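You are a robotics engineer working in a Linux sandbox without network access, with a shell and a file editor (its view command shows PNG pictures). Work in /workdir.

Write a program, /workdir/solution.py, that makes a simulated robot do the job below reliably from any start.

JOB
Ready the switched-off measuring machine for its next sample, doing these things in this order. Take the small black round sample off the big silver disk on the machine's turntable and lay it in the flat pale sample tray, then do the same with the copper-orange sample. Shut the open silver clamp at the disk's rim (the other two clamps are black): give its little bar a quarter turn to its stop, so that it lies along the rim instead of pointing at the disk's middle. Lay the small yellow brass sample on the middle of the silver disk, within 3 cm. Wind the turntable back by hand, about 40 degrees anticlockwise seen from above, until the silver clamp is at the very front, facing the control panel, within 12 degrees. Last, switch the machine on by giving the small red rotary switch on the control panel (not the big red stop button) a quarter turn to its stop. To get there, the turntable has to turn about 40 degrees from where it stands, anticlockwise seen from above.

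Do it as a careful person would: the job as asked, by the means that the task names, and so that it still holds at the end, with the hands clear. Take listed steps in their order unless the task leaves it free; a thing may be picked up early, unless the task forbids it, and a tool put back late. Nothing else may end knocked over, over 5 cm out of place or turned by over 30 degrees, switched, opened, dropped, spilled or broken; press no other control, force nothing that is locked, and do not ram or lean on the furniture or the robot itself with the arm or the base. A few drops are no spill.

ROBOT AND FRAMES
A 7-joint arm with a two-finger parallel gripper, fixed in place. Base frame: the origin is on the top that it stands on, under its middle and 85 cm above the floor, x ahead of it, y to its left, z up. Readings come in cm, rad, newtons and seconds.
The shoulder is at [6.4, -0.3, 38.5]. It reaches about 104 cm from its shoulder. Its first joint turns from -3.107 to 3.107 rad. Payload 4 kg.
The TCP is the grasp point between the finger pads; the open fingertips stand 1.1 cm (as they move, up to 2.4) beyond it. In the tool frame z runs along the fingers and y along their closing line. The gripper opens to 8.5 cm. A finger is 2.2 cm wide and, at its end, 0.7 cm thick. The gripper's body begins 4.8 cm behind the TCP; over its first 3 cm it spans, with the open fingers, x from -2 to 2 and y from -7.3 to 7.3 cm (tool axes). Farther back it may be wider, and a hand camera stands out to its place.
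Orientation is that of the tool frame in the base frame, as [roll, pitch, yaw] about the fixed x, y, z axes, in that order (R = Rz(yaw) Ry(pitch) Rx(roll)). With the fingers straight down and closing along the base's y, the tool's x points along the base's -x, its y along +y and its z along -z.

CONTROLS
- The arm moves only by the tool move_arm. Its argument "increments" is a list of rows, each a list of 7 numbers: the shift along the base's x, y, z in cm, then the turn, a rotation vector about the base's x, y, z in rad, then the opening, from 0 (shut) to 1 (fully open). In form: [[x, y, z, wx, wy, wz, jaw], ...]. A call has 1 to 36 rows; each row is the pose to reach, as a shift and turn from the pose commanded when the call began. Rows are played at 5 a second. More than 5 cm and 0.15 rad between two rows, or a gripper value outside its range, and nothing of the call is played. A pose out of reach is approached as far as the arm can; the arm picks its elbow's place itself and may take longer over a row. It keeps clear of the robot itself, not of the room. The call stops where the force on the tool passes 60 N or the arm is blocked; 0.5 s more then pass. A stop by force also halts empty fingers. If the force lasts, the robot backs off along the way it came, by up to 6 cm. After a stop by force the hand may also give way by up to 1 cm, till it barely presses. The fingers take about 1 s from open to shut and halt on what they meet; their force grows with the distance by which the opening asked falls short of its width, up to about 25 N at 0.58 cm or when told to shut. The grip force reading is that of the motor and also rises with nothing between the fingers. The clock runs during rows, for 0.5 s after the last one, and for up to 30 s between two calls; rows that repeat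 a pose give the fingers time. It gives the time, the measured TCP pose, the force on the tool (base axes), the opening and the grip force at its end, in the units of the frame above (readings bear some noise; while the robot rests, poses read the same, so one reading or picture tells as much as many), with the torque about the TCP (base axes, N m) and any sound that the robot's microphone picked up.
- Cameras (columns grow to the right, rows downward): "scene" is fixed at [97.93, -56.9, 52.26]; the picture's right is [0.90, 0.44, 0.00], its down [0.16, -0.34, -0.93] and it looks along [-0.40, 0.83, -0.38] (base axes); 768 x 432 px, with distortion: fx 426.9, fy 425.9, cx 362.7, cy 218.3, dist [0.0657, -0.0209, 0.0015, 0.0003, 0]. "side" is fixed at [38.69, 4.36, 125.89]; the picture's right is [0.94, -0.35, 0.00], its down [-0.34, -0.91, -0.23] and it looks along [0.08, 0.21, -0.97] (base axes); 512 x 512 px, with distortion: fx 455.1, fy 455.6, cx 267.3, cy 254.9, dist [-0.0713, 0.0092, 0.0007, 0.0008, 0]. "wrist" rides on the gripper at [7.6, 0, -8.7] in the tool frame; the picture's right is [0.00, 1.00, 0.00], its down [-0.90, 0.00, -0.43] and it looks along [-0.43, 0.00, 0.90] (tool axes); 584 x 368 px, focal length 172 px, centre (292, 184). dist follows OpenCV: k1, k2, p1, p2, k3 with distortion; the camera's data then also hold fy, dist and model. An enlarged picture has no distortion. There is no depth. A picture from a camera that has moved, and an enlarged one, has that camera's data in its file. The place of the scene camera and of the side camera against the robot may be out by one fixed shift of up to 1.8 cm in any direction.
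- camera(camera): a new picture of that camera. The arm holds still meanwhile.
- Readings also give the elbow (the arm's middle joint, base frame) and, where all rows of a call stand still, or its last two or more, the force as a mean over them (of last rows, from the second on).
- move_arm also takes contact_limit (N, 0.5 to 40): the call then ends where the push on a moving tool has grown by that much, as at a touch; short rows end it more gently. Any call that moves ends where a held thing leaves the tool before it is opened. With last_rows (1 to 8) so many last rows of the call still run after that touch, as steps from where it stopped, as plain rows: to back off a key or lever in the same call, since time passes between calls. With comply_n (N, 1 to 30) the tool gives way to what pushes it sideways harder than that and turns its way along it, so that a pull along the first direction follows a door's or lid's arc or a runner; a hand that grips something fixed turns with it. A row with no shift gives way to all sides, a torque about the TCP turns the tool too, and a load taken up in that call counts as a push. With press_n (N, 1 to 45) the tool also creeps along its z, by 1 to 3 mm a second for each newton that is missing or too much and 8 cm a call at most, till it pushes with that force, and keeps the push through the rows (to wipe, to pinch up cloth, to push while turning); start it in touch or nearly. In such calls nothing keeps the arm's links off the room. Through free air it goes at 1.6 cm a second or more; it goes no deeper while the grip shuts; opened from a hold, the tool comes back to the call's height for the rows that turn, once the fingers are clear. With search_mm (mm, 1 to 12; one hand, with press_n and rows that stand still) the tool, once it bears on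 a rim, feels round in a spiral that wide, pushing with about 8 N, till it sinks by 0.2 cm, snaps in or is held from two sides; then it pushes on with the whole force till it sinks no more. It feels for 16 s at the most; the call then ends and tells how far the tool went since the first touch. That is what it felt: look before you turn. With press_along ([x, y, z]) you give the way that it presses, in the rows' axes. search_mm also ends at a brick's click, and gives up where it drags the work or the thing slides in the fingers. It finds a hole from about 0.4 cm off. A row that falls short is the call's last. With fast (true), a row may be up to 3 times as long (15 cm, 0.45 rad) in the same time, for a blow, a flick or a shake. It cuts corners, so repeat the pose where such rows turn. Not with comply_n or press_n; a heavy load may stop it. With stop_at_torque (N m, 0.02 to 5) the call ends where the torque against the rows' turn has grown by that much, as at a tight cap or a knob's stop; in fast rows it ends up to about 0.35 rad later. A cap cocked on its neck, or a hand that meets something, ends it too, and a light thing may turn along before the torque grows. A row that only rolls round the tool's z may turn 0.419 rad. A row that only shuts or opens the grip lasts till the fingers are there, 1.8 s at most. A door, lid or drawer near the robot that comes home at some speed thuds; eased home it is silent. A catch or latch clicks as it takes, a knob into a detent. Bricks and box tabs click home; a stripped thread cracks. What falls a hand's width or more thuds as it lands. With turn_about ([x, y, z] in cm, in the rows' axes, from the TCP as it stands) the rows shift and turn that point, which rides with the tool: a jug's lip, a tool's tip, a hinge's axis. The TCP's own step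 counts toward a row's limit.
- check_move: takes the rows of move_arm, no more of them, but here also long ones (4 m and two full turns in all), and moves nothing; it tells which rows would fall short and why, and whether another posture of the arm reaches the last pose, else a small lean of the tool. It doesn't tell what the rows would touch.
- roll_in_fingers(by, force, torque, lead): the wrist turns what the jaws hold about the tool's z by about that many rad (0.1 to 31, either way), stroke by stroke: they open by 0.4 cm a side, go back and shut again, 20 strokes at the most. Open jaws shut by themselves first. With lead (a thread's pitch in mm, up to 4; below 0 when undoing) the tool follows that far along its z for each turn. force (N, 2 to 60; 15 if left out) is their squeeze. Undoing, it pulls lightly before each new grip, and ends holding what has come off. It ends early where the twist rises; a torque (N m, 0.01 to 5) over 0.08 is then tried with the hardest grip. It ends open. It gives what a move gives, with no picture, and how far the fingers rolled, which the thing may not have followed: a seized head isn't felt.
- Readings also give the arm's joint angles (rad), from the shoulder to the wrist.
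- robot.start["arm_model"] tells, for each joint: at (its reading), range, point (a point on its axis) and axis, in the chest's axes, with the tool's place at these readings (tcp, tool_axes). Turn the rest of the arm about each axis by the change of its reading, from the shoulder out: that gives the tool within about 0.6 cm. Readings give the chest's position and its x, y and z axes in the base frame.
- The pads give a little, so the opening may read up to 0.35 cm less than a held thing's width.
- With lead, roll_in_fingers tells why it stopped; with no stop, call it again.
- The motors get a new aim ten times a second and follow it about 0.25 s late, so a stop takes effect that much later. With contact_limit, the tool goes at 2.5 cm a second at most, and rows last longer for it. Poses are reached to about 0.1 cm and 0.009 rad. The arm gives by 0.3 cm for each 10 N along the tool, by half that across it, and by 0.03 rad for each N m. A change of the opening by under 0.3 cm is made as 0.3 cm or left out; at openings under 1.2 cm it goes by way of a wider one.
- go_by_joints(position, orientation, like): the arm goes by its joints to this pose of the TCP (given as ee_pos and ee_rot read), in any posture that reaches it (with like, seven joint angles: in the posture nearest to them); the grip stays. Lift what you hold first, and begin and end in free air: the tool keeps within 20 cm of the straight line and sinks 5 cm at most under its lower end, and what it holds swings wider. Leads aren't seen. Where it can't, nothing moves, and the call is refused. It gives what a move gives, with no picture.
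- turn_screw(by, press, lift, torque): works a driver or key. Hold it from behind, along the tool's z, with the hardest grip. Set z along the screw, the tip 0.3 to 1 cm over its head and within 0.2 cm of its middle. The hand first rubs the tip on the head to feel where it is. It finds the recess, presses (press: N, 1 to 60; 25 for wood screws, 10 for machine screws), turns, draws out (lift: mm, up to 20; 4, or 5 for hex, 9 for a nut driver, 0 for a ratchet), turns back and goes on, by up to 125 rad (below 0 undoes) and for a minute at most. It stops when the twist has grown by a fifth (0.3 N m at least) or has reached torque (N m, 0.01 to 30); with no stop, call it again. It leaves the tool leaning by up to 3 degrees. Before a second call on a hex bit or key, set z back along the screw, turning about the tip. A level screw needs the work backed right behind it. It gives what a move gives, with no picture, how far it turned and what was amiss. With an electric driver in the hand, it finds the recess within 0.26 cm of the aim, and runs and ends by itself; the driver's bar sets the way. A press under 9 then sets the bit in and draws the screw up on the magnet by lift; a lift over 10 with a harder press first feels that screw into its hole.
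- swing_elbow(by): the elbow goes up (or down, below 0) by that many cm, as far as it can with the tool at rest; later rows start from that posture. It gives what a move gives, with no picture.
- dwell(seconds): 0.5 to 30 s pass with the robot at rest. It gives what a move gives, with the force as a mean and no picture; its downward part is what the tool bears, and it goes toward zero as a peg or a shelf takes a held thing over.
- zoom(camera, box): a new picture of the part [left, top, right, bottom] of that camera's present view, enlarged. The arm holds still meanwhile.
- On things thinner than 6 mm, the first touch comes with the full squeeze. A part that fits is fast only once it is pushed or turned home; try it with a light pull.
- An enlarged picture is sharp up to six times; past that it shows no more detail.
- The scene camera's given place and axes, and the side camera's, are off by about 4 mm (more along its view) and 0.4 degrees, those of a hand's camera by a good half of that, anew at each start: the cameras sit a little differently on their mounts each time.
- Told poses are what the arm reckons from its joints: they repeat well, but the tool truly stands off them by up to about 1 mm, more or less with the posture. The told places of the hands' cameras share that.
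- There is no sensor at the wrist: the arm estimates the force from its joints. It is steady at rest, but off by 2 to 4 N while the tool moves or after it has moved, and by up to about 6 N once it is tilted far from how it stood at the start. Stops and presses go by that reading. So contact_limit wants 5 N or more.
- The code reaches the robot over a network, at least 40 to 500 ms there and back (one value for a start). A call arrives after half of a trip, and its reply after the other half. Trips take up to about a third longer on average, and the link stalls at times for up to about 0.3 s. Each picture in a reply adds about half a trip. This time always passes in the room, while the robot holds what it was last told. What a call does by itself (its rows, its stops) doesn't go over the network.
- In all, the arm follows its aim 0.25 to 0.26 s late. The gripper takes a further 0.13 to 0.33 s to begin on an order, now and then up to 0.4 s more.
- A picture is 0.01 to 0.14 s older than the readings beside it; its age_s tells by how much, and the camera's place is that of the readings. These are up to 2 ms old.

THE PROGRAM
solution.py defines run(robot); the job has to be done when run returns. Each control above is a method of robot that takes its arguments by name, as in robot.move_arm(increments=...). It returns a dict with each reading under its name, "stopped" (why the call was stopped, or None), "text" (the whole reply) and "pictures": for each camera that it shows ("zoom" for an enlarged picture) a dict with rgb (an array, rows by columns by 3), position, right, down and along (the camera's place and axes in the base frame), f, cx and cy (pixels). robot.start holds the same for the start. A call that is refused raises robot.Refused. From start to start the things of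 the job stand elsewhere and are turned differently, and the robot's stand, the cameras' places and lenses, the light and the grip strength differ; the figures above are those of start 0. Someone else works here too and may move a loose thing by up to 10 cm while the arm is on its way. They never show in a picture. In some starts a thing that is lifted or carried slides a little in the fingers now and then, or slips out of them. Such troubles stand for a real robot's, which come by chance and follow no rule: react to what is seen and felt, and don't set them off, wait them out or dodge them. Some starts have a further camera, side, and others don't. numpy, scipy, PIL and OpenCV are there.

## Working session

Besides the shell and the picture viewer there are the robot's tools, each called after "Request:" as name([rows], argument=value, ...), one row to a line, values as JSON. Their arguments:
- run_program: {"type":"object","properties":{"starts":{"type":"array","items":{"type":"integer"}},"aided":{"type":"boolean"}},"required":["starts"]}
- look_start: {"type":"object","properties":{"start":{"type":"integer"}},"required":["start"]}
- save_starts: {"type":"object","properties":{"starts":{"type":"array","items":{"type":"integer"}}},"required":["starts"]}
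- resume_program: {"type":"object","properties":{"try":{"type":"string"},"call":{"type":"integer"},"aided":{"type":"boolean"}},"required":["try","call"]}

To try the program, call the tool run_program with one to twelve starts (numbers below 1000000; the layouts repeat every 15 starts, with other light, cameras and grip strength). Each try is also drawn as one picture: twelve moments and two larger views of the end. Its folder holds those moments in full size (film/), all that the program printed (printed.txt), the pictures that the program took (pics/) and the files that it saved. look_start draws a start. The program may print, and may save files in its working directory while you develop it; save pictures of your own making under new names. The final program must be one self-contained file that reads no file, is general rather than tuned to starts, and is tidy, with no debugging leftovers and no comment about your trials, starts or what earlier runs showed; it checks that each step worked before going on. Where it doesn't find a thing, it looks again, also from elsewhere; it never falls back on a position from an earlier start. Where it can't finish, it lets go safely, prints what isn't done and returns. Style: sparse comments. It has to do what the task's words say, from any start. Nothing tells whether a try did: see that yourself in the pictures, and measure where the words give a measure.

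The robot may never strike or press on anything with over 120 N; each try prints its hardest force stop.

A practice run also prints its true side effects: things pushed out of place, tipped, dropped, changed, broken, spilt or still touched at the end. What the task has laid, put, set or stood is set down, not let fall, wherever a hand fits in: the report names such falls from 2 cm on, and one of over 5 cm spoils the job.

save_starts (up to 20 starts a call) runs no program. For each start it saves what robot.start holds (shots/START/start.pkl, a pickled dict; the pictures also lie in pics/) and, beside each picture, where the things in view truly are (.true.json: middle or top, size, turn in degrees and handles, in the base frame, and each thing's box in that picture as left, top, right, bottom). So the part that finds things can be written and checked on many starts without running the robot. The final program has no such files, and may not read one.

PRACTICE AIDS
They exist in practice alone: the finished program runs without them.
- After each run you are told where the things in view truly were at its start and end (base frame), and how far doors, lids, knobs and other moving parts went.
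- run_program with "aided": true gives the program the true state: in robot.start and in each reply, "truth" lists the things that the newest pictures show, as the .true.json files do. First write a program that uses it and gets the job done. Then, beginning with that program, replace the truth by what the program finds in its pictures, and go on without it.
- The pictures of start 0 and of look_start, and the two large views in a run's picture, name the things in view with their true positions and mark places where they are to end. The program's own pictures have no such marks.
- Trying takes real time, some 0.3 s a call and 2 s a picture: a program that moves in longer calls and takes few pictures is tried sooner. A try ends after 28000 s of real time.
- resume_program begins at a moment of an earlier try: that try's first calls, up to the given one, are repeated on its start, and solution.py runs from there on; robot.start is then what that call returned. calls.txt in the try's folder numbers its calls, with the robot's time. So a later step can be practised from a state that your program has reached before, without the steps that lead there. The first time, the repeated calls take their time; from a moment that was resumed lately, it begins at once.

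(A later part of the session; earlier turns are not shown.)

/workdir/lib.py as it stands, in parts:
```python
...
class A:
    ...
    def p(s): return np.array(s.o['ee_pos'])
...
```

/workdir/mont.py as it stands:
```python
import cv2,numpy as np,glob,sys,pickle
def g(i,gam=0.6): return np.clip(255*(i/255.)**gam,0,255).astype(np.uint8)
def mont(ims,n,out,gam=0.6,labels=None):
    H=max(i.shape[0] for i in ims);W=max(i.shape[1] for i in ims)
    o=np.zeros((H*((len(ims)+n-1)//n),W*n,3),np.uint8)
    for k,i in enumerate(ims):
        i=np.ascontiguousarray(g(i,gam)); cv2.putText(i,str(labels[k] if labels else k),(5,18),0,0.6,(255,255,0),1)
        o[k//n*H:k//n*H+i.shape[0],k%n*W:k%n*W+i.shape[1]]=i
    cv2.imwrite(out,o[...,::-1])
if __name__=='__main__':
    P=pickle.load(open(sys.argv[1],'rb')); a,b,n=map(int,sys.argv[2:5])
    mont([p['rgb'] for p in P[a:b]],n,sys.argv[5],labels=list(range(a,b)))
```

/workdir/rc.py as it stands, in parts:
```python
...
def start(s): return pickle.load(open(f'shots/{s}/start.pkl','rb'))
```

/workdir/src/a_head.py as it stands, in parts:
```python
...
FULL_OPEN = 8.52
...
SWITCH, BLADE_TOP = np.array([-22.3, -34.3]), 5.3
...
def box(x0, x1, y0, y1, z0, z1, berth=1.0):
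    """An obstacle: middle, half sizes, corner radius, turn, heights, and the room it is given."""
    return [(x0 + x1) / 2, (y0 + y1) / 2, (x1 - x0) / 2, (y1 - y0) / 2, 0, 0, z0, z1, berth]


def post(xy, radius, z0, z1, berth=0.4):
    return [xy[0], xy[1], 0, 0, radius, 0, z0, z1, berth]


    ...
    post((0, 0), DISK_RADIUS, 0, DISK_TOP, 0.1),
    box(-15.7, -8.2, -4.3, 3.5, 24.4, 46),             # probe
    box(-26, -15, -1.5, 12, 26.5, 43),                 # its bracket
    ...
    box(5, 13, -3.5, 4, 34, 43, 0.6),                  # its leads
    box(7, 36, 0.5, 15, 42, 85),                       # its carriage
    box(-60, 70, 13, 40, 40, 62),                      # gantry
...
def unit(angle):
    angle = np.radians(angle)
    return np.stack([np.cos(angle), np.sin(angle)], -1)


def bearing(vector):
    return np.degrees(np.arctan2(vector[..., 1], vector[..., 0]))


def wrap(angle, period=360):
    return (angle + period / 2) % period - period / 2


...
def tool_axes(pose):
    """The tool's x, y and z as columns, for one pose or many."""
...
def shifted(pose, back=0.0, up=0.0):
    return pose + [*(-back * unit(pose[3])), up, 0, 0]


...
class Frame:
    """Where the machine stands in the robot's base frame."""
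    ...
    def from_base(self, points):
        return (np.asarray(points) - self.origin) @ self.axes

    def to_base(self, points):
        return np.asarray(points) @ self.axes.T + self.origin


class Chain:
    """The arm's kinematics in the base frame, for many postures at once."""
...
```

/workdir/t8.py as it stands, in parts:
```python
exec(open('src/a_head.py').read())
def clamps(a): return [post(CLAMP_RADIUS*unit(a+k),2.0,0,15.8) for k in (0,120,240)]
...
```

Request:
run_program(starts=[2,11,6], aided=true)

```text
start 2: the program ran to its end; ended at 72 s after 41 calls; force stops 0; side effects: none; picture: runs/005_start2/film.png
truly, at the start (base frame, cm): graphite sample middle [41.8, 60.0, 15.5], turned 0.0 degrees; sample tray middle [81.7, 10.0, 0.5], turned -102.0 degrees; copper sample middle [40.6, 71.3, 15.3], turned 52.0 degrees; front disk clamp middle [30.9, 48.1, 15.2], turned to 90.0 degrees (shut 0.0, open 90.0); brass sample middle [52.3, -3.8, 0.6], turned 98.0 degrees; middle of the circular disk top [41.8, 60.0, 14.8], turned -40.0 degrees; turntable middle [41.8, 60.0, 11.2], turned to -40.0 degrees (shut 0.0, open 360.0); mains switch middle [19.5, 25.7, 4.0], turned to 0.0 degrees (shut 0.0, open 90.0); black sensor lead middle [50.0, 58.0, 38.5]; black filter lead middle [50.6, 59.2, 39.1]; black trigger lead middle [25.5, 63.0, 59.9]; sensor drum middle [56.0, 59.7, 29.1], turned to 0.0 degrees (shut 0.0, open 10.0); arm head middle [22.0, 65.3, 44.2], slid to 0.0 (shut 0.0, open 7.2); jog up key middle [38.6, 19.3, 3.5], slid to -0.0 (shut 0.0, open 0.2); jog right key middle [42.2, 17.2, 3.5], slid to -0.0 (shut 0.0, open 0.2); jog left key middle [35.0, 17.2, 3.5], slid to -0.0 (shut 0.0, open 0.2)
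truly, at the end (base frame, cm): graphite sample middle [41.8, 60.0, 15.5], turned 0.0 degrees; sample tray middle [81.7, 10.0, 0.5], turned -102.0 degrees; copper sample middle [40.6, 71.3, 15.3], turned 52.0 degrees; front disk clamp middle [30.9, 48.1, 15.2], turned to 90.0 degrees (shut 0.0, open 90.0); brass sample middle [52.3, -3.8, 0.6], turned 98.0 degrees; middle of the circular disk top [41.8, 60.0, 14.8], turned -40.0 degrees; turntable middle [41.8, 60.0, 11.2], turned to -40.0 degrees (shut 0.0, open 360.0); mains switch middle [19.5, 25.7, 4.0], turned to 0.0 degrees (shut 0.0, open 90.0); circular disk middle [41.8, 60.0, 14.6], turned -40.0 degrees; stage middle [38.6, 57.1, 7.3], slid to 0.0 (shut 0.0, open 6.0); black sensor lead middle [50.0, 58.0, 38.5]; sensor drum middle [56.0, 59.7, 29.1], turned to 0.0 degrees (shut 0.0, open 10.0); right disk clamp middle [57.8, 57.5, 15.2], turned to 0.0 degrees (shut 0.0, open 90.0); black filter lead middle [50.6, 59.2, 39.1]; jog up key middle [38.6, 19.3, 3.5], slid to -0.0 (shut 0.0, open 0.2); second belt pulley middle [19.4, 49.8, 11.3], turned to 358.1 degrees (shut 0.0, open 360.0)
truly, parts that move: front disk clamp turns from 0 (shut) to 90 (open) degrees: 90 at the start, 90 to 90 on the way, 90 at the end; turntable turns from 0 (shut) to 360 (open) degrees: -40 at the start, -40 to -40 on the way, -40 at the end; mains switch turns from 0 (shut) to 90 (open) degrees: 0 at the start, 0 to 0 on the way, 0 at the end; sensor drum turns from 0 (shut) to 10 (open) degrees: 0 at the start, 0 to 0 on the way, 0 at the end; arm head slides from 0 (shut) to 72 (open) mm: 0 at the start, 0 to 0 on the way, 0 at the end; jog up key slides from 0 (shut) to 2 (open) mm: -0 at the start, -0 to -0 on the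 way, -0 at the end; jog right key slides from 0 (shut) to 2 (open) mm: -0 at the start, -0 to -0 on the way, -0 at the end; jog left key slides from 0 (shut) to 2 (open) mm: -0 at the start, -0 to -0 on the way, -0 at the end
. ] -> [41.78, 37.96, 24.07] None q [-0.567, 1.658, -1.276, 2.079, -0.862, 0.045, 2.667] el [40.89, -23.39, 35.39] F [1.0, 0.8, -5.1] w 3.36 []
go [41.8 38.  24. ] -> [41.9, 37.95, 23.94] None q [-0.211, 1.323, -0.909, 1.449, -0.394, 1.075, 2.11] el [45.6, -9.29, 49.31] F [-0.2, 0.9, -2.8] w 3.36 []
go [39.8 50.  20. ] -> [39.7, 50.13, 19.97] None q [0.03, 1.445, -0.935, 1.319, -0.424, 0.93, 2.089] el [47.71, 0.4, 44.29] F [1.4, 0.0, -3.4] w 3.36 []
go [41.8 38.  24. ] -> [41.75, 37.89, 24.1] None q [-0.216, 1.328, -0.916, 1.454, -0.393, 1.073, 2.117] el [45.59, -9.49, 49.08] F [1.0, 1.5, -3.1] w 3.36 []
go [41.8 38.  24. ] -> [41.97, 38.02, 23.94] None q [-0.382, 2.126, -1.506, 2.466, -0.012, -1.105, 2.115] el [38.98, -14.5, 16.8] F [-1.8, -1.2, -5.4] w 3.36 []
go [35.8 46.  21. ] -> [35.71, 45.96, 21.02] None q [0.009, 2.059, -1.335, 2.416, 0.276, -1.422, 1.815] el [43.51, -0.68, 19.31] F [-0.8, -1.9, -3.0] w 3.36 []
go [41.8 38.  24. ] -> [41.77, 38.2, 23.99] None q [-0.323, 1.796, -1.223, 2.47, 0.236, -1.143, 1.618] el [44.7, -14.0, 29.69] F [-1.4, -0.8, -6.1] w 3.36 []
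go [41.8 38.  24. ] -> [41.82, 37.9, 23.99] None q [-0.417, 1.201, -1.173, 2.084, 0.122, 0.019, 1.3] el [41.3, -16.59, 54.31] F [-0.4, 0.5, -5.6] w 3.36 []
go [41.8 56.  21. ] -> [41.75, 55.95, 21.02] None q [0.08, 1.246, -1.058, 1.784, -0.091, -0.115, 1.337] el [45.59, 2.29, 52.4] F [0.6, 0.7, -4.6] w 3.36 []
go [41.8 38.  24. ] -> [41.83, 38.02, 24.06] None q [-0.414, 1.197, -1.173, 2.086, 0.049, 0.01, 1.37] el [41.29, -16.49, 54.42] F [-0.6, -0.1, -5.3] w 3.36 []
go [41.8 38.  24. ] -> [41.86, 38.03, 23.88] None q [-0.216, 0.88, -0.988, 1.997, -0.058, 0.182, 1.215] el [37.2, -7.71, 65.71] F [-0.7, 0.6, -3.7] w 3.36 []
go [41.8 63.  20. ] -> [41.71, 62.99, 20.04] None q [0.506, 1.012, -0.646, 1.473, -0.12, 0.183, 0.962] el [37.4, 16.6, 61.1] F [0.6, -1.2, -3.4] w 3.36 []
go [41.8 38.  24. ] -> [41.79, 38.01, 23.95] None q [-0.208, 0.864, -0.977, 2.004, -0.084, 0.173, 1.225] el [36.79, -7.29, 66.2] F [1.1, 0.3, -3.6] w 3.36 []
go [41.8 38.  24. ] -> [41.9, 37.96, 24.08] None q [0.091, 0.66, -0.689, 1.866, -0.075, 0.421, 1.033] el [31.4, 1.62, 71.99] F [-0.9, -1.4, -1.4] w 3.36 []
go [41.8 63.  20. ] -> [41.78, 63.04, 19.91] None q [0.74, 0.958, -0.386, 1.225, 0.002, 0.576, 0.67] el [31.7, 22.69, 62.89] F [0.7, 0.4, -2.0] w 3.36 []
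go [41.8 38.  24. ] -> [41.84, 38.02, 23.99] None q [0.105, 0.656, -0.677, 1.864, -0.075, 0.422, 1.026] el [31.29, 2.0, 72.11] F [0.0, -0.2, -1.5] w 3.36 []

start 11: the program ran to its end; ended at 5 s after 5 calls; force stops 0; side effects: none; picture: runs/005_start11/film.png
truly, at the start (base frame, cm): graphite sample middle [36.8, 60.0, 15.5], turned 0.0 degrees; sample tray middle [75.9, 9.7, 0.5], turned 97.0 degrees; copper sample middle [25.6, 57.6, 15.3], turned -50.0 degrees; front disk clamp middle [25.9, 48.1, 15.2], turned to 90.0 degrees (shut 0.0, open 90.0); brass sample middle [55.1, 10.7, 0.6], turned -49.0 degrees; middle of the circular disk top [36.8, 60.0, 14.8], turned -40.0 degrees; turntable middle [36.8, 60.0, 11.2], turned to -40.0 degrees (shut 0.0, open 360.0); mains switch middle [14.5, 25.7, 4.0], turned to 0.0 degrees (shut 0.0, open 90.0); arm head middle [17.0, 65.3, 44.2], slid to 0.0 (shut 0.0, open 7.2); black sensor lead middle [45.0, 58.0, 38.5]; black filter lead middle [45.6, 59.2, 39.1]; black trigger lead middle [20.5, 63.0, 59.9]; second belt pulley middle [14.4, 49.8, 11.3], turned to 358.1 degrees (shut 0.0, open 360.0); grey probe lead middle [19.9, 64.1, 63.9]; grey shutter lead middle [19.8, 65.4, 63.2]; circular disk middle [36.8, 60.0, 14.6], turned -40.0 degrees
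truly, at the end (base frame, cm): graphite sample middle [36.8, 60.0, 15.5], turned 0.0 degrees; sample tray middle [75.9, 9.7, 0.5], turned 97.0 degrees; copper sample middle [25.6, 57.6, 15.3], turned -50.0 degrees; front disk clamp middle [25.9, 48.1, 15.2], turned to 90.0 degrees (shut 0.0, open 90.0); brass sample middle [55.1, 10.7, 0.6], turned -49.0 degrees; middle of the circular disk top [36.8, 60.0, 14.8], turned -40.0 degrees; turntable middle [36.8, 60.0, 11.2], turned to -40.0 degrees (shut 0.0, open 360.0); mains switch middle [14.5, 25.7, 4.0], turned to 0.0 degrees (shut 0.0, open 90.0); jog right key middle [37.2, 17.2, 3.5], slid to -0.0 (shut 0.0, open 0.2); jog down key middle [33.6, 15.4, 3.5], slid to -0.0 (shut 0.0, open 0.2); jog up key middle [33.6, 19.3, 3.5], slid to -0.0 (shut 0.0, open 0.2); home key middle [43.5, 16.8, 3.5], slid to -0.0 (shut 0.0, open 0.2); jog left key middle [30.0, 17.2, 3.5], slid to -0.0 (shut 0.0, open 0.2); zero key middle [48.5, 16.8, 3.5], slid to -0.0 (shut 0.0, open 0.2); speed dial middle [23.8, 18.7, 4.0], turned to 60.0 degrees (shut 0.0, open 120.0); measure key middle [53.5, 16.8, 3.5], slid to -0.0 (shut 0.0, open 0.2)
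truly, parts that move: front disk clamp turns from 0 (shut) to 90 (open) degrees: 90 at the start, 90 to 90 on the way, 90 at the end; turntable turns from 0 (shut) to 360 (open) degrees: -40 at the start, -40 to -40 on the way, -40 at the end; mains switch turns from 0 (shut) to 90 (open) degrees: 0 at the start, 0 to 0 on the way, 0 at the end; arm head slides from 0 (shut) to 72 (open) mm: 0 at the start, 0 to 0 on the way, 0 at the end; second belt pulley turns from 0 (shut) to 360 (open) degrees: 358.1 at the start, 358.1 to 358.1 on the way, 358.1 at the end; jog right key slides from 0 (shut) to 2 (open) mm: -0 at the start, -0 to -0 on the way, -0 at the end; jog down key slides from 0 (shut) to 2 (open) mm: -0 at the start, -0 to -0 on the way, -0 at the end; jog up key slides from 0 (shut) to 2 (open) mm: -0 at the start, -0 to -0 on the way, -0 at the end
jgo [36.8 15.  25. ] [36.78, 15.01, 25.02] None [-0.07  0.29 -0.07  2.31 -0.9   0.65  2.17] [-0.089, 0.293, -0.091, 2.314, -0.901, 0.646, 2.168] 3.8

start 6: the program ran to its end; ended at 4 s after 5 calls; force stops 0; side effects: none; picture: runs/005_start6/film.png
truly, at the start (base frame, cm): graphite sample middle [36.8, 60.0, 15.5], turned 0.0 degrees; sample tray middle [89.3, 3.2, 0.5], turned 123.0 degrees; copper sample middle [33.3, 48.9, 15.3], turned -25.0 degrees; front disk clamp middle [25.9, 48.1, 15.2], turned to 90.0 degrees (shut 0.0, open 90.0); brass sample middle [52.7, 0.6, 0.6], turned -82.0 degrees; middle of the circular disk top [36.8, 60.0, 14.8], turned -40.0 degrees; turntable middle [36.8, 60.0, 11.2], turned to -40.0 degrees (shut 0.0, open 360.0); mains switch middle [14.5, 25.7, 4.0], turned to 0.0 degrees (shut 0.0, open 90.0); black trigger lead middle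 [20.5, 63.0, 59.9]; arm head middle [17.0, 65.3, 44.2], slid to 0.0 (shut 0.0, open 7.2); black sensor lead middle [45.0, 58.0, 38.5]; grey probe lead middle [19.9, 64.1, 63.9]; grey shutter lead middle [19.8, 65.4, 63.2]; black filter lead middle [45.6, 59.2, 39.1]; second belt pulley middle [14.4, 49.8, 11.3], turned to 358.1 degrees (shut 0.0, open 360.0)
truly, at the end (base frame, cm): graphite sample middle [36.8, 60.0, 15.5], turned 0.0 degrees; sample tray middle [89.3, 3.2, 0.5], turned 123.0 degrees; copper sample middle [33.3, 48.9, 15.3], turned -25.0 degrees; front disk clamp middle [25.9, 48.1, 15.2], turned to 90.0 degrees (shut 0.0, open 90.0); brass sample middle [52.7, 0.6, 0.6], turned -82.0 degrees; middle of the circular disk top [36.8, 60.0, 14.8], turned -40.0 degrees; turntable middle [36.8, 60.0, 11.2], turned to -40.0 degrees (shut 0.0, open 360.0); mains switch middle [14.5, 25.7, 4.0], turned to 0.0 degrees (shut 0.0, open 90.0); jog right key middle [37.2, 17.2, 3.5], slid to -0.0 (shut 0.0, open 0.2); jog down key middle [33.6, 15.4, 3.5], slid to -0.0 (shut 0.0, open 0.2); jog up key middle [33.6, 19.3, 3.5], slid to -0.0 (shut 0.0, open 0.2); home key middle [43.5, 16.8, 3.5], slid to -0.0 (shut 0.0, open 0.2); jog left key middle [30.0, 17.2, 3.5], slid to -0.0 (shut 0.0, open 0.2); zero key middle [48.5, 16.8, 3.5], slid to -0.0 (shut 0.0, open 0.2); speed dial middle [23.8, 18.7, 4.0], turned to 60.0 degrees (shut 0.0, open 120.0); measure key middle [53.5, 16.8, 3.5], slid to -0.0 (shut 0.0, open 0.2)
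truly, parts that move: front disk clamp turns from 0 (shut) to 90 (open) degrees: 90 at the start, 90 to 90 on the way, 90 at the end; turntable turns from 0 (shut) to 360 (open) degrees: -40 at the start, -40 to -40 on the way, -40 at the end; mains switch turns from 0 (shut) to 90 (open) degrees: 0 at the start, 0 to 0 on the way, 0 at the end; arm head slides from 0 (shut) to 72 (open) mm: 0 at the start, 0 to 0 on the way, 0 at the end; second belt pulley turns from 0 (shut) to 360 (open) degrees: 358.1 at the start, 358.1 to 358.1 on the way, 358.1 at the end; jog right key slides from 0 (shut) to 2 (open) mm: -0 at the start, -0 to -0 on the way, -0 at the end; jog down key slides from 0 (shut) to 2 (open) mm: -0 at the start, -0 to -0 on the way, -0 at the end; jog up key slides from 0 (shut) to 2 (open) mm: -0 at the start, -0 to -0 on the way, -0 at the end
jgo [36.8 15.  25. ] [36.75, 14.99, 24.94] None [ 0.02  0.29  0.04  2.32 -0.93  0.68  2.2 ] [0.024, 0.29, 0.049, 2.32, -0.942, 0.679, 2.21] 3.5
```

```bash
cd /workdir; python3 mont.py runs/005_start2/pics.pkl 4 22 3 tmp/a.png; cat > t9.py <<'E'
from rc import *
o=[]
for s in [2,11,6]:
    P=pickle.load(open(f'runs/005_start{s}/pics.pkl','rb'))
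    o+=[p['rgb'] for p in P[:2]]
mont(o,2,'tmp/b.png')
E
python3 t9.py
```

```text
(no output)
```

View /workdir/tmp/a.png

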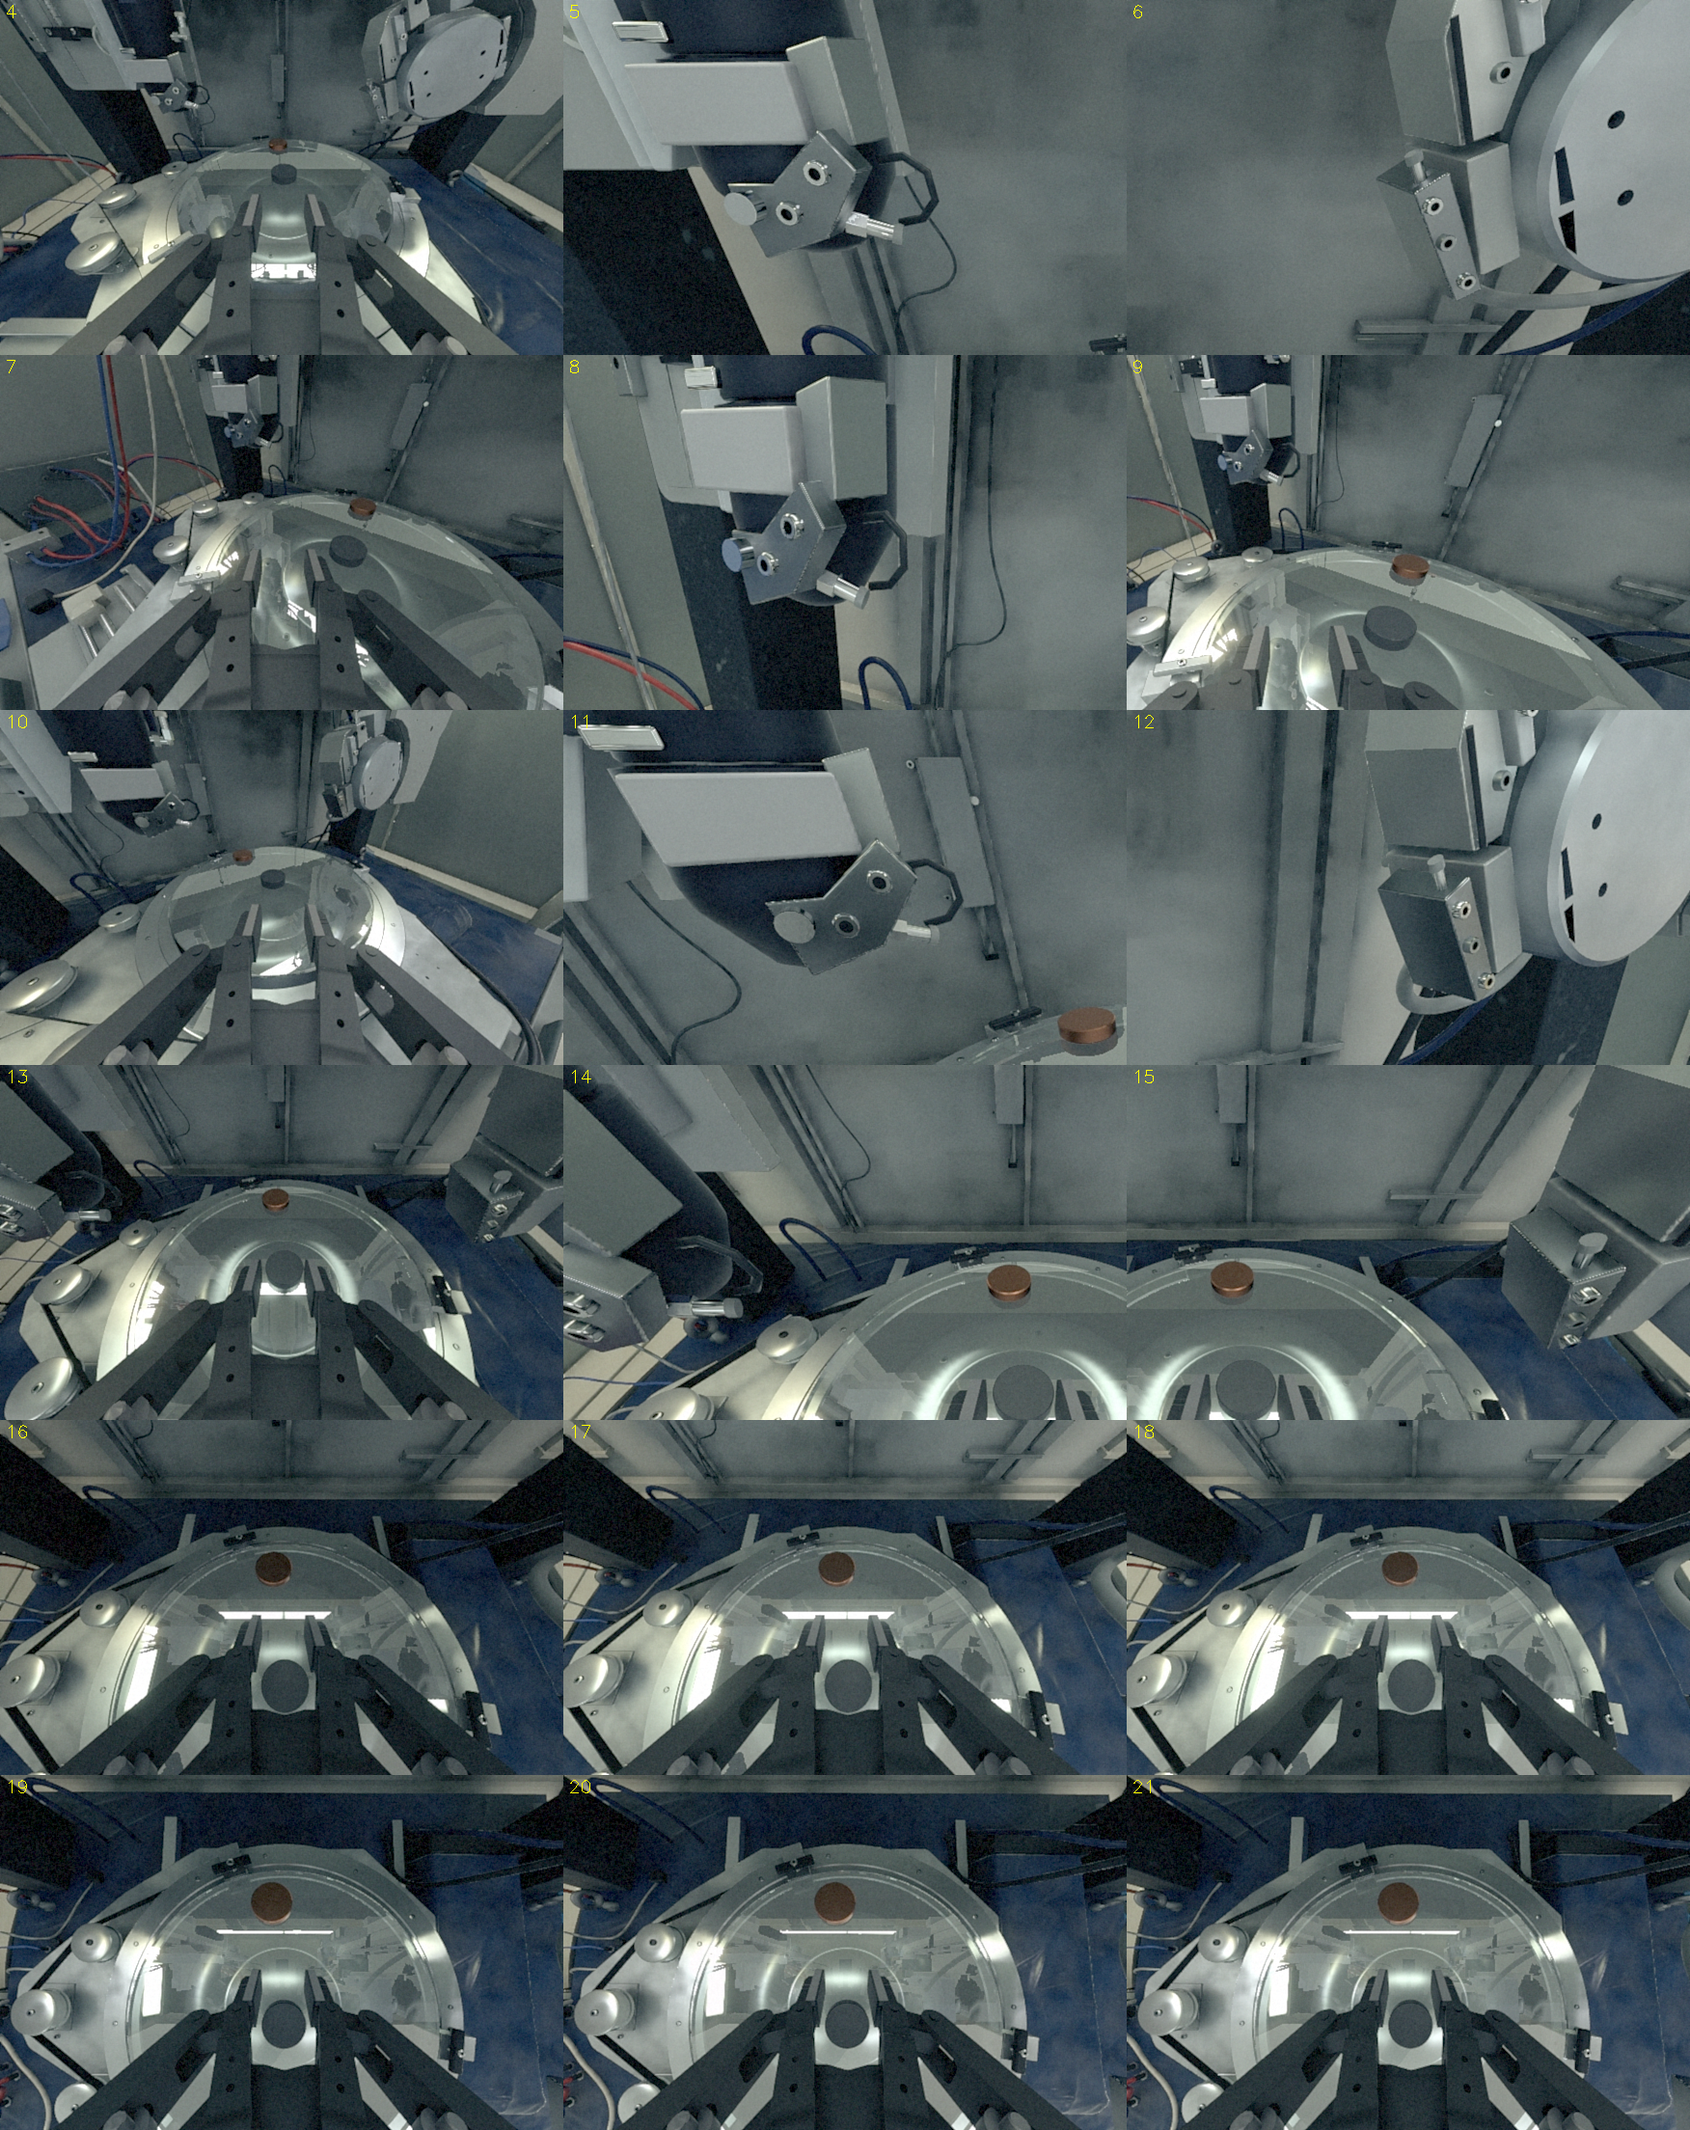

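```bash
cd /workdir; cat > t10.py <<'E'
from rc import *
P=pickle.load(open('runs/005_start2/pics.pkl','rb'))
c=np.array([41.8,60,0])
def tri(obs):
    A=np.zeros((3,3));b=np.zeros(3)
    for i,u,v in obs:
        p=P[i];u/=.9766;v/=.9766
        d=p['along']+p['right']*(u-p['cx'])/p['f']+p['down']*(v-p['cy'])/p['f'];d/=np.linalg.norm(d)
        M=np.eye(3)-np.outer(d,d);A+=M;b+=M@p['position']
    return np.round(np.linalg.solve(A,b)-c,1)
for n,o in dict(pin=[(5,340,237),(8,306,246),(11,378,226)],platebottom=[(5,204,260),(8,192,253),(11,251,267)],loop=[(5,379,203),(8,347,201),(11,402,186)],knob=[(5,179,211),(8,171,201),(11,233,219)],block=[(5,265,38),(8,265,22),(11,309,39)],
  platetop=[(5,268,131),(8,254,128),(11,321,132)],
  sbottom=[(6,335,302),(12,356,293)],sleft=[(6,253,181),(12,255,174)],drumhole=[(6,505,200),(12,481,182)],screw=[(6,382,73),(12,382,71)],ridge=[(6,262,46),(12,243,41)]).items(): print(n,tri(o))
E
python3 t10.py
```

```text
pin [-9.  -1.8 25.7]
platebottom [-12.5  -3.1  25.4]
loop [-7.9 -1.2 26.7]
knob [-12.3  -3.7  26.8]
block [-9.2 -2.5 30.5]
platetop [-9.7 -2.8 28.5]
sbottom [11.2 -2.3 24. ]
sleft [ 8.9  0.7 27.1]
drumhole [13.7 -3.9 27.1]
screw [10.3 -2.4 29.8]
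ridge [ 8.6  1.5 30.5]
```

View /workdir/tmp/b.png

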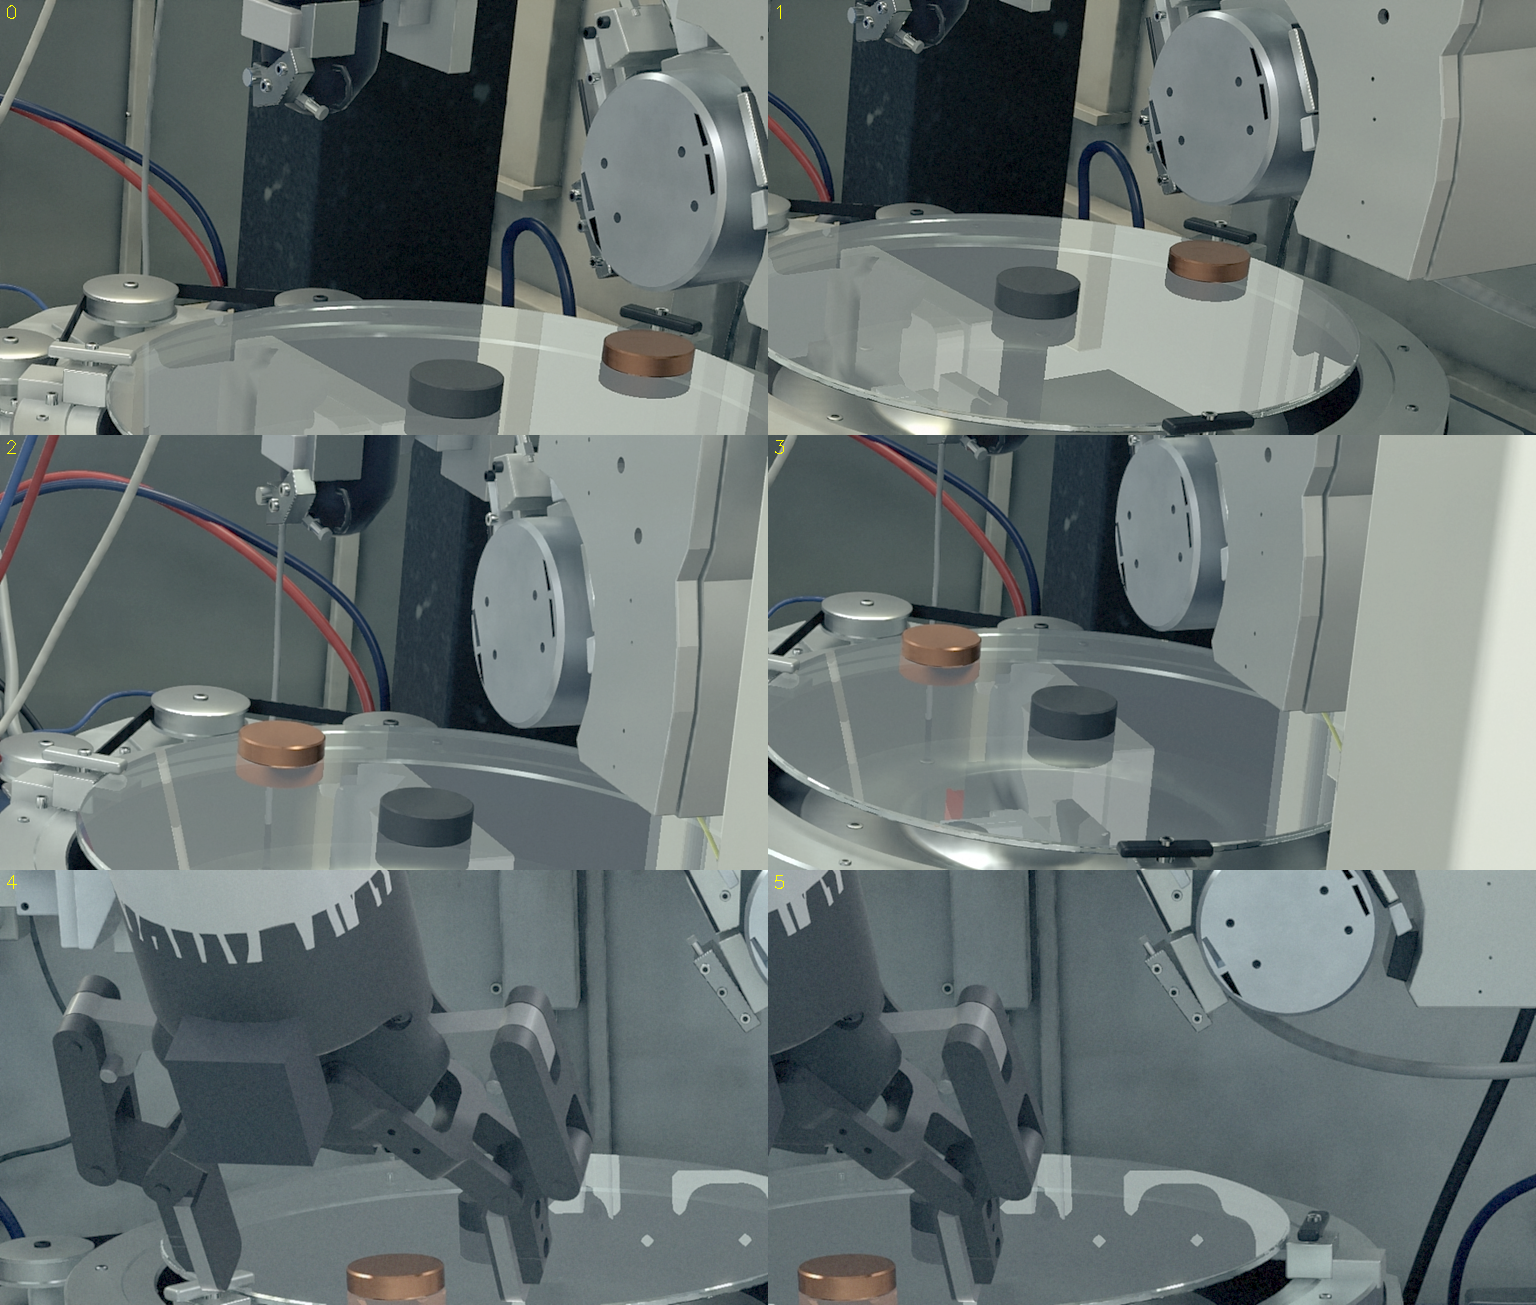

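```bash
cd /workdir; python3 - <<'E'
s=open('src/a_head.py').read()
old=s[s.index("    box(-15.7, -8.2"):s.index("    box(7, 36")]
new='''    box(-15.2, -8.9, -3.8, 2.5, 25.1, 31),             # probe
    box(-9, -7.8, -1.6, -0.8, 25.7, 27.8, 0.6),
    post((-12.3, -0.2), 3.3, 30, 47, 1.0),
    box(-26, -15, -1.5, 12, 26.8, 43),                 # its bracket
    box(-42, -22, 7, 16, 26.8, 50),
    box(-42, -11, 2, 14, 46, 85),                      # its carriage
    box(-13, -4.5, 0.5, 8, 38.5, 62, 0.6),             # its leads
    box(8.4, 12, -2.7, 5, 23.8, 35),                   # sensor head
    box(11.3, 32, -4.4, 15, 23.9, 42),
    box(5, 13, -3.2, 4, 34.5, 43, 0.6),                # its leads
'''
open('src/a_head.py','w').write(s.replace(old,new))
E
cat > src/b_hand.py <<'E'


def along(routes, step=2.5, turn=7.0):
    """Poses at short steps along routes (..., waypoints, 5), without the first."""
    legs = []
    for a, b in itertools.pairwise(np.moveaxis(np.asarray(routes, float), -2, 0)):
        change = b - a
        size = max(np.linalg.norm(change[..., :3], axis=-1).max() / step,
                   np.linalg.norm(change[..., 3:], axis=-1).max() / turn)
        legs.append(np.linspace(a, b, int(size) + 2)[1:])
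    return np.concatenate(legs)


def crowding(clearance, obstacles):
    """A cost for passing obstacles this closely; infinite for a hit."""
    cost = np.exp(-clearance.clip(0) / np.array(obstacles)[:, -1]).sum(-1)
    return np.where(clearance.min(-1) > 0, cost, np.inf)


class Hand:
    """Moves the arm in the machine's frame, rehearsing routes against the obstacles first."""

    def __init__(self, robot):
        self.robot, self.state = robot, robot.start
        self.chain, self.frame = Chain(robot.start), Frame()
        self.opening = FULL_OPEN
        self.random = np.random.default_rng(0)

    @property
    def width(self):
        return self.state["grip_width"]

    @property
    def joints(self):
        return np.array(self.state["joint angles"])

    @property
    def turn(self):
        return Rotation.from_euler("xyz", self.state["ee_rot"]).as_matrix()

    @property
    def pose(self):
        place, axes = self.frame.from_base(self.state["ee_pos"]), self.frame.axes.T @ self.turn
        outward = self.outward(place)
        heading = outward + wrap(bearing(axes[:, 1]) + 90 - outward - 30) + 30
        return np.array([*place, heading, np.degrees(np.arctan2(axes[:2, 2] @ unit(heading), -axes[2, 2]))])

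    def outward(self, place):
        """The heading that points from the shoulder to this place."""
        return bearing(place[:2] - self.frame.from_base(self.chain.points[0])[:2])

    def in_base(self, poses):
        return self.frame.to_base(poses[..., :3]), self.frame.axes @ tool_axes(poses)

    def move(self, *route, step=4.0, turn=7.5, rest=0, **options):
        """Goes straight through the poses; tells why it was stopped, if it was."""
        poses = along([self.pose, *route], step, turn)
        poses = np.vstack([poses, np.tile(poses[-1], (rest, 1))])
        for part in np.array_split(poses, -(-len(poses) // 36)):
            places, turns = self.in_base(part)
            rows = np.column_stack([places - self.state["ee_pos"],
                                    Rotation.from_matrix(turns @ self.turn.T).as_rotvec(),
                                    np.full(len(part), self.opening / FULL_OPEN)])
            self.state = self.robot.move_arm(increments=rows.tolist(), **options)
            if self.state["stopped"]:
                break
        return self.state["stopped"]

    def grip(self, opening):
        self.opening = opening
        self.state = self.robot.move_arm(increments=[[0, 0, 0, 0, 0, 0, opening / FULL_OPEN]] * 3)
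        return self.width
E
cat > dev.py <<'E'

import pickle, time
np.set_printoptions(precision=2,suppress=True,linewidth=200)
def true_frame(robot):
    T={t['name']:t for t in robot.start['truth']}
    c=T['turntable']['centre']; s=T['mains switch']['centre']
    yaw=round((bearing(np.array(s)-c)-bearing(SWITCH))/5)*5
    return Frame(c[0],c[1],yaw),T
def tr(robot,name):
    o=robot.camera(camera='scene')
    return {t['name']:t.get('now',t.get('centre')) for t in o['truth'] if t['name'] in name}
E
cat > body.py <<'E'
def run(robot):
    h=Hand(robot); h.frame,T=true_frame(robot)
    def say(tag,r=None): print(tag,r,h.pose,'w',h.width,'F',h.state['wrist_force'],'T',h.state['wrist_torque'],h.state['clock'],[l for l in h.state['text'].split('\n') if 'sound' in l or 'heard' in l])
    h.move([0,-28,28,50,10]); say('front'); h.grip(0)
    def touch(tag,xy,z,hd,t=0):
        p=np.array([*xy,z+2.4,hd,t]); h.move(shifted(p,0,3)); h.move(shifted(p,0,.7),rest=2)
        r=h.move(shifted(p,0,-1.0),step=.05,contact_limit=6); say(tag,r)
        h.move(shifted(p,0,3))
    touch('disk',(3,-10),14.8,50)
    a=-132.5
    touch('bar',16.15*unit(a),15.6,a+90)
    touch('lug',19.3*unit(a),14.0,a+90)
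    touch('ring',17.8*unit(a+25),13.1,a+90)
    h.move([0,-23,22,50,0])
    touch('plate',(8,-22),8.8,50)
    h.move([0,-23,22,50,0])
    # clamp
    h.grip(2.2)
    g=lambda hd,t,z=14.95: np.array([*(np.array([*(16.15*unit(a)),z+1.1*np.sin(np.radians(t))])-tool_axes([0,0,0,hd,t])[:,2]*2.41),hd,t])
    h.move(shifted(g(47.5,7),3,4)); h.move(shifted(g(47.5,7),0,1.5))
    r=h.move(g(47.5,7),step=.2,contact_limit=8); say('down',r)
    h.grip(0); say('grip'); print(tr(robot,['front disk clamp','turntable']))
    for k in range(1,8):
        r=h.move(g(47.5-15*k+(8 if k==7 else 0),7-k),turn=3,stop_at_torque=1.0); say('turn',r); print(tr(robot,['front disk clamp','turntable']))
        if r: break
    print(h.state['text'])
    h.grip(2.2); say('open');print(tr(robot,['front disk clamp','turntable']))
    h.move(shifted(h.pose,0,3))
    h.grip(3.6)
    L=lambda b: np.array([*(np.array([*(18.95*unit(b)),13.3+1.1*np.sin(np.radians(8))])-tool_axes([0,0,0,b+180,8])[:,2]*2.4),b+180,8])
    h.move(shifted(L(a),2,5)); h.move(shifted(L(a),0,2))
    r=h.move(L(a),step=.2,contact_limit=8); say('down',r)
    h.grip(0); say('grip')
    for k in range(1,5):
        r=h.move(*[L(a+(k-1)*10+j) for j in range(2,11,2)],contact_limit=30); say('wind',r); print(tr(robot,['front disk clamp','turntable']))
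    h.grip(3.6); h.move(shifted(h.pose,0,4)); print(tr(robot,['front disk clamp','turntable']))
    h.grip(0)
    h.move([*SWITCH,20,135,0]); touch('blade',SWITCH,5.3,135)
    h.grip(2.6)
    S=lambda hd: np.array([*SWITCH,3.9+2.4,hd,0])
    r=h.move(S(135),step=.3,contact_limit=8); say('down',r)
    h.grip(0); say('grip')
    for k in range(1,8):
        r=h.move(S(135-15*k+(8 if k==7 else 0)),turn=3,stop_at_torque=1.0); say('turn',r); print(tr(robot,['mains switch']))
        if r: break
    h.grip(2.6); h.move(shifted(h.pose,0,6)); print(tr(robot,['mains switch']))
    h.grip(0);h.move([0,-50,20,30,0]); touch('bench',(10,-55),0,0);touch('tray',(35.7,-47),0.3,0)
E
cat src/a_head.py src/b_hand.py dev.py body.py > solution.py
```

```text
(no output)
```

Request:
run_program(starts=[0], aided=true)

```text
start 0: the program ran to its end; ended at 153 s after 100 calls; force stops 0; side effects: none; picture: runs/006_start0/film.png
truly, at the start (base frame, cm): graphite sample middle [41.8, 60.0, 15.5], turned 0.0 degrees; sample tray middle [77.8, 8.1, 0.5], turned 94.0 degrees; copper sample middle [37.3, 48.7, 15.3], turned 80.0 degrees; front disk clamp middle [30.9, 48.1, 15.2], turned to 90.0 degrees (shut 0.0, open 90.0); brass sample middle [93.5, 0.8, 0.6], turned -24.0 degrees; middle of the circular disk top [41.8, 60.0, 14.8], turned -40.0 degrees; turntable middle [41.8, 60.0, 11.2], turned to -40.0 degrees (shut 0.0, open 360.0); mains switch middle [19.5, 25.7, 4.0], turned to 0.0 degrees (shut 0.0, open 90.0); black trigger lead middle [25.5, 63.0, 59.9]; arm head middle [22.0, 65.3, 44.2], slid to 0.0 (shut 0.0, open 7.2); grey probe lead middle [24.9, 64.1, 63.9]; black sensor lead middle [50.0, 58.0, 38.5]; grey shutter lead middle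 [24.8, 65.4, 63.2]; black filter lead middle [50.6, 59.2, 39.1]; second belt pulley middle [19.4, 49.8, 11.3], turned to 358.1 degrees (shut 0.0, open 360.0); blue air hose middle [-1.4, 49.7, 19.7]
truly, at the end (base frame, cm): graphite sample middle [41.8, 60.0, 15.5], turned 0.0 degrees; sample tray middle [77.8, 8.1, 0.5], turned 94.0 degrees; copper sample middle [37.3, 48.7, 15.3], turned 80.0 degrees; front disk clamp middle [30.9, 48.0, 15.2], turned to 0.0 degrees (shut 0.0, open 90.0); brass sample middle [93.5, 0.8, 0.6], turned -24.0 degrees; middle of the circular disk top [41.8, 60.0, 14.8], turned -40.0 degrees; turntable middle [41.8, 60.0, 11.2], turned to -39.9 degrees (shut 0.0, open 360.0); mains switch middle [19.5, 25.7, 4.0], turned to 90.0 degrees (shut 0.0, open 90.0); alumina sample middle [81.1, 5.2, 0.9], turned 94.0 degrees; steel sample middle [75.2, 1.7, 0.8], turned 94.0 degrees; scan key middle [63.5, 16.8, 3.5], slid to -0.0 (shut 0.0, open 0.2); emergency stop middle [62.8, 24.7, 5.5], slid to -0.0 (shut 0.0, open 0.6); measure key middle [58.5, 16.8, 3.5], slid to -0.0 (shut 0.0, open 0.2); zero key middle [53.5, 16.8, 3.5], slid to -0.0 (shut 0.0, open 0.2); spray bottle middle [99.0, 24.0, 13.5], turned 0.0 degrees; spray bottle trigger middle [95.3, 24.0, 22.5], turned to -0.0 degrees (shut 0.0, open 20.0)
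truly, parts that move: front disk clamp turns from 0 (shut) to 90 (open) degrees: 90 at the start, -0 to 90 on the way, 0 at the end; turntable turns from 0 (shut) to 360 (open) degrees: -40 at the start, -40 to -39.9 on the way, -39.9 at the end; mains switch turns from 0 (shut) to 90 (open) degrees: 0 at the start, 0 to 90 on the way, 90 at the end; arm head slides from 0 (shut) to 72 (open) mm: 0 at the start, 0 to 0 on the way, 0 at the end; second belt pulley turns from 0 (shut) to 360 (open) degrees: 358.1 at the start, 357.1 to 358.4 on the way, 357.1 at the end; jog up key slides from 0 (shut) to 2 (open) mm: -0 at the start, -0 to -0 on the way, -0 at the end; jog right key slides from 0 (shut) to 2 (open) mm: -0 at the start, -0 to -0 on the way, -0 at the end; jog left key slides from 0 (shut) to 2 (open) mm: -0 at the start, -0 to -0 on the way, -0 at the end
 stopped in row 1: the force on the tool changed by as much as was asked; the commanded pose now lies on the row's line, as far along as the tool got [-12.67 -14.24  15.76  62.06   8.61] w 2.72 F [-3.2, 1.0, -1.7] T [0.02, -0.43, -0.39] 90.2 []
{'front disk clamp': 0.0, 'turntable': -39.9}
wind stopped in row 1: the force on the tool changed by as much as was asked; the commanded pose now lies on the row's line, as far along as the tool got [-12.58 -14.28  15.75  66.4    8.33] w 2.84 F [-3.1, 0.8, 0.0] T [-0.08, 0.0, -0.13] 92.3 []
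{'front disk clamp': 0.0, 'turntable': -39.9}
{'front disk clamp': 0.0, 'turntable': -39.9}
blade stopped in row 22: the force on the tool changed by as much as was asked; the commanded pose now lies on the row's line, as far along as the tool got [-22.29 -34.18   7.66 134.87  -0.11] w 0.0 F [0.3, -0.1, -1.0] T [-0.06, 0.03, 0.05] 106.5 []
down None [-22.26 -34.3    6.29 134.87  -0.11] w 2.6 F [0.0, -0.4, -0.6] T [0.12, -0.01, 0.12] 112.8 []
grip None [-22.26 -34.31   6.28 135.1   -0.11] w 1.0 F [-0.5, -0.5, -1.2] T [-0.1, -0.21, -0.04] 114.7 []
turn None [-22.27 -34.32   6.28 119.92   0.06] w 1.0 F [0.0, -1.7, -1.0] T [-0.12, -0.43, 0.11] 116.5 []
{'mains switch': 15.1}
turn None [-22.28 -34.32   6.28 105.31  -0.  ] w 1.0 F [2.6, -1.4, 0.4] T [-0.37, -0.18, 0.15] 118.2 []
{'mains switch': 29.8}
turn None [-22.28 -34.31   6.29  90.01  -0.11] w 1.0 F [0.7, -2.1, 0.7] T [0.32, -0.16, 0.21] 120.1 []
{'mains switch': 45.0}
turn None [-22.29 -34.32   6.29  74.6    0.11] w 1.0 F [0.7, -2.9, -0.2] T [-0.19, -0.29, 0.22] 122.0 []
{'mains switch': 60.4}
turn None [-22.35 -34.31   6.3   60.33   0.11] w 1.0 F [1.3, -3.8, -1.5] T [0.1, -0.3, 0.11] 123.7 []
{'mains switch': 74.7}
turn None [-22.34 -34.31   6.31  45.03   0.17] w 1.0 F [2.5, -2.7, -0.3] T [-0.18, -0.15, 0.22] 125.6 []
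{'mains switch': 90.0}
turn None [-22.3  -34.27   6.3   39.19  -0.11] w 1.24 F [2.7, -3.4, 1.2] T [-0.4, -0.05, 0.75] 127.3 []
{'mains switch': 90.0}
{'mains switch': 90.0}
bench stopped in row 22: the force on the tool changed by as much as was asked; the commanded pose now lies on the row's line, as far along as the tool got [  9.95 -55.04   2.4    0.    -0.  ] w 0.0 F [-0.8, 0.4, -0.2] T [-0.01, -0.07, 0.1] 142.9 []
tray stopped in row 24: the force on the tool changed by as much as was asked; the commanded pose now lies on the row's line, as far along as the tool got [ 35.72 -47.04   2.69  -0.    -0.  ] w 0.0 F [-0.4, 0.9, 1.4] T [-0.05, -0.09, 0.0] 152.5 []
```

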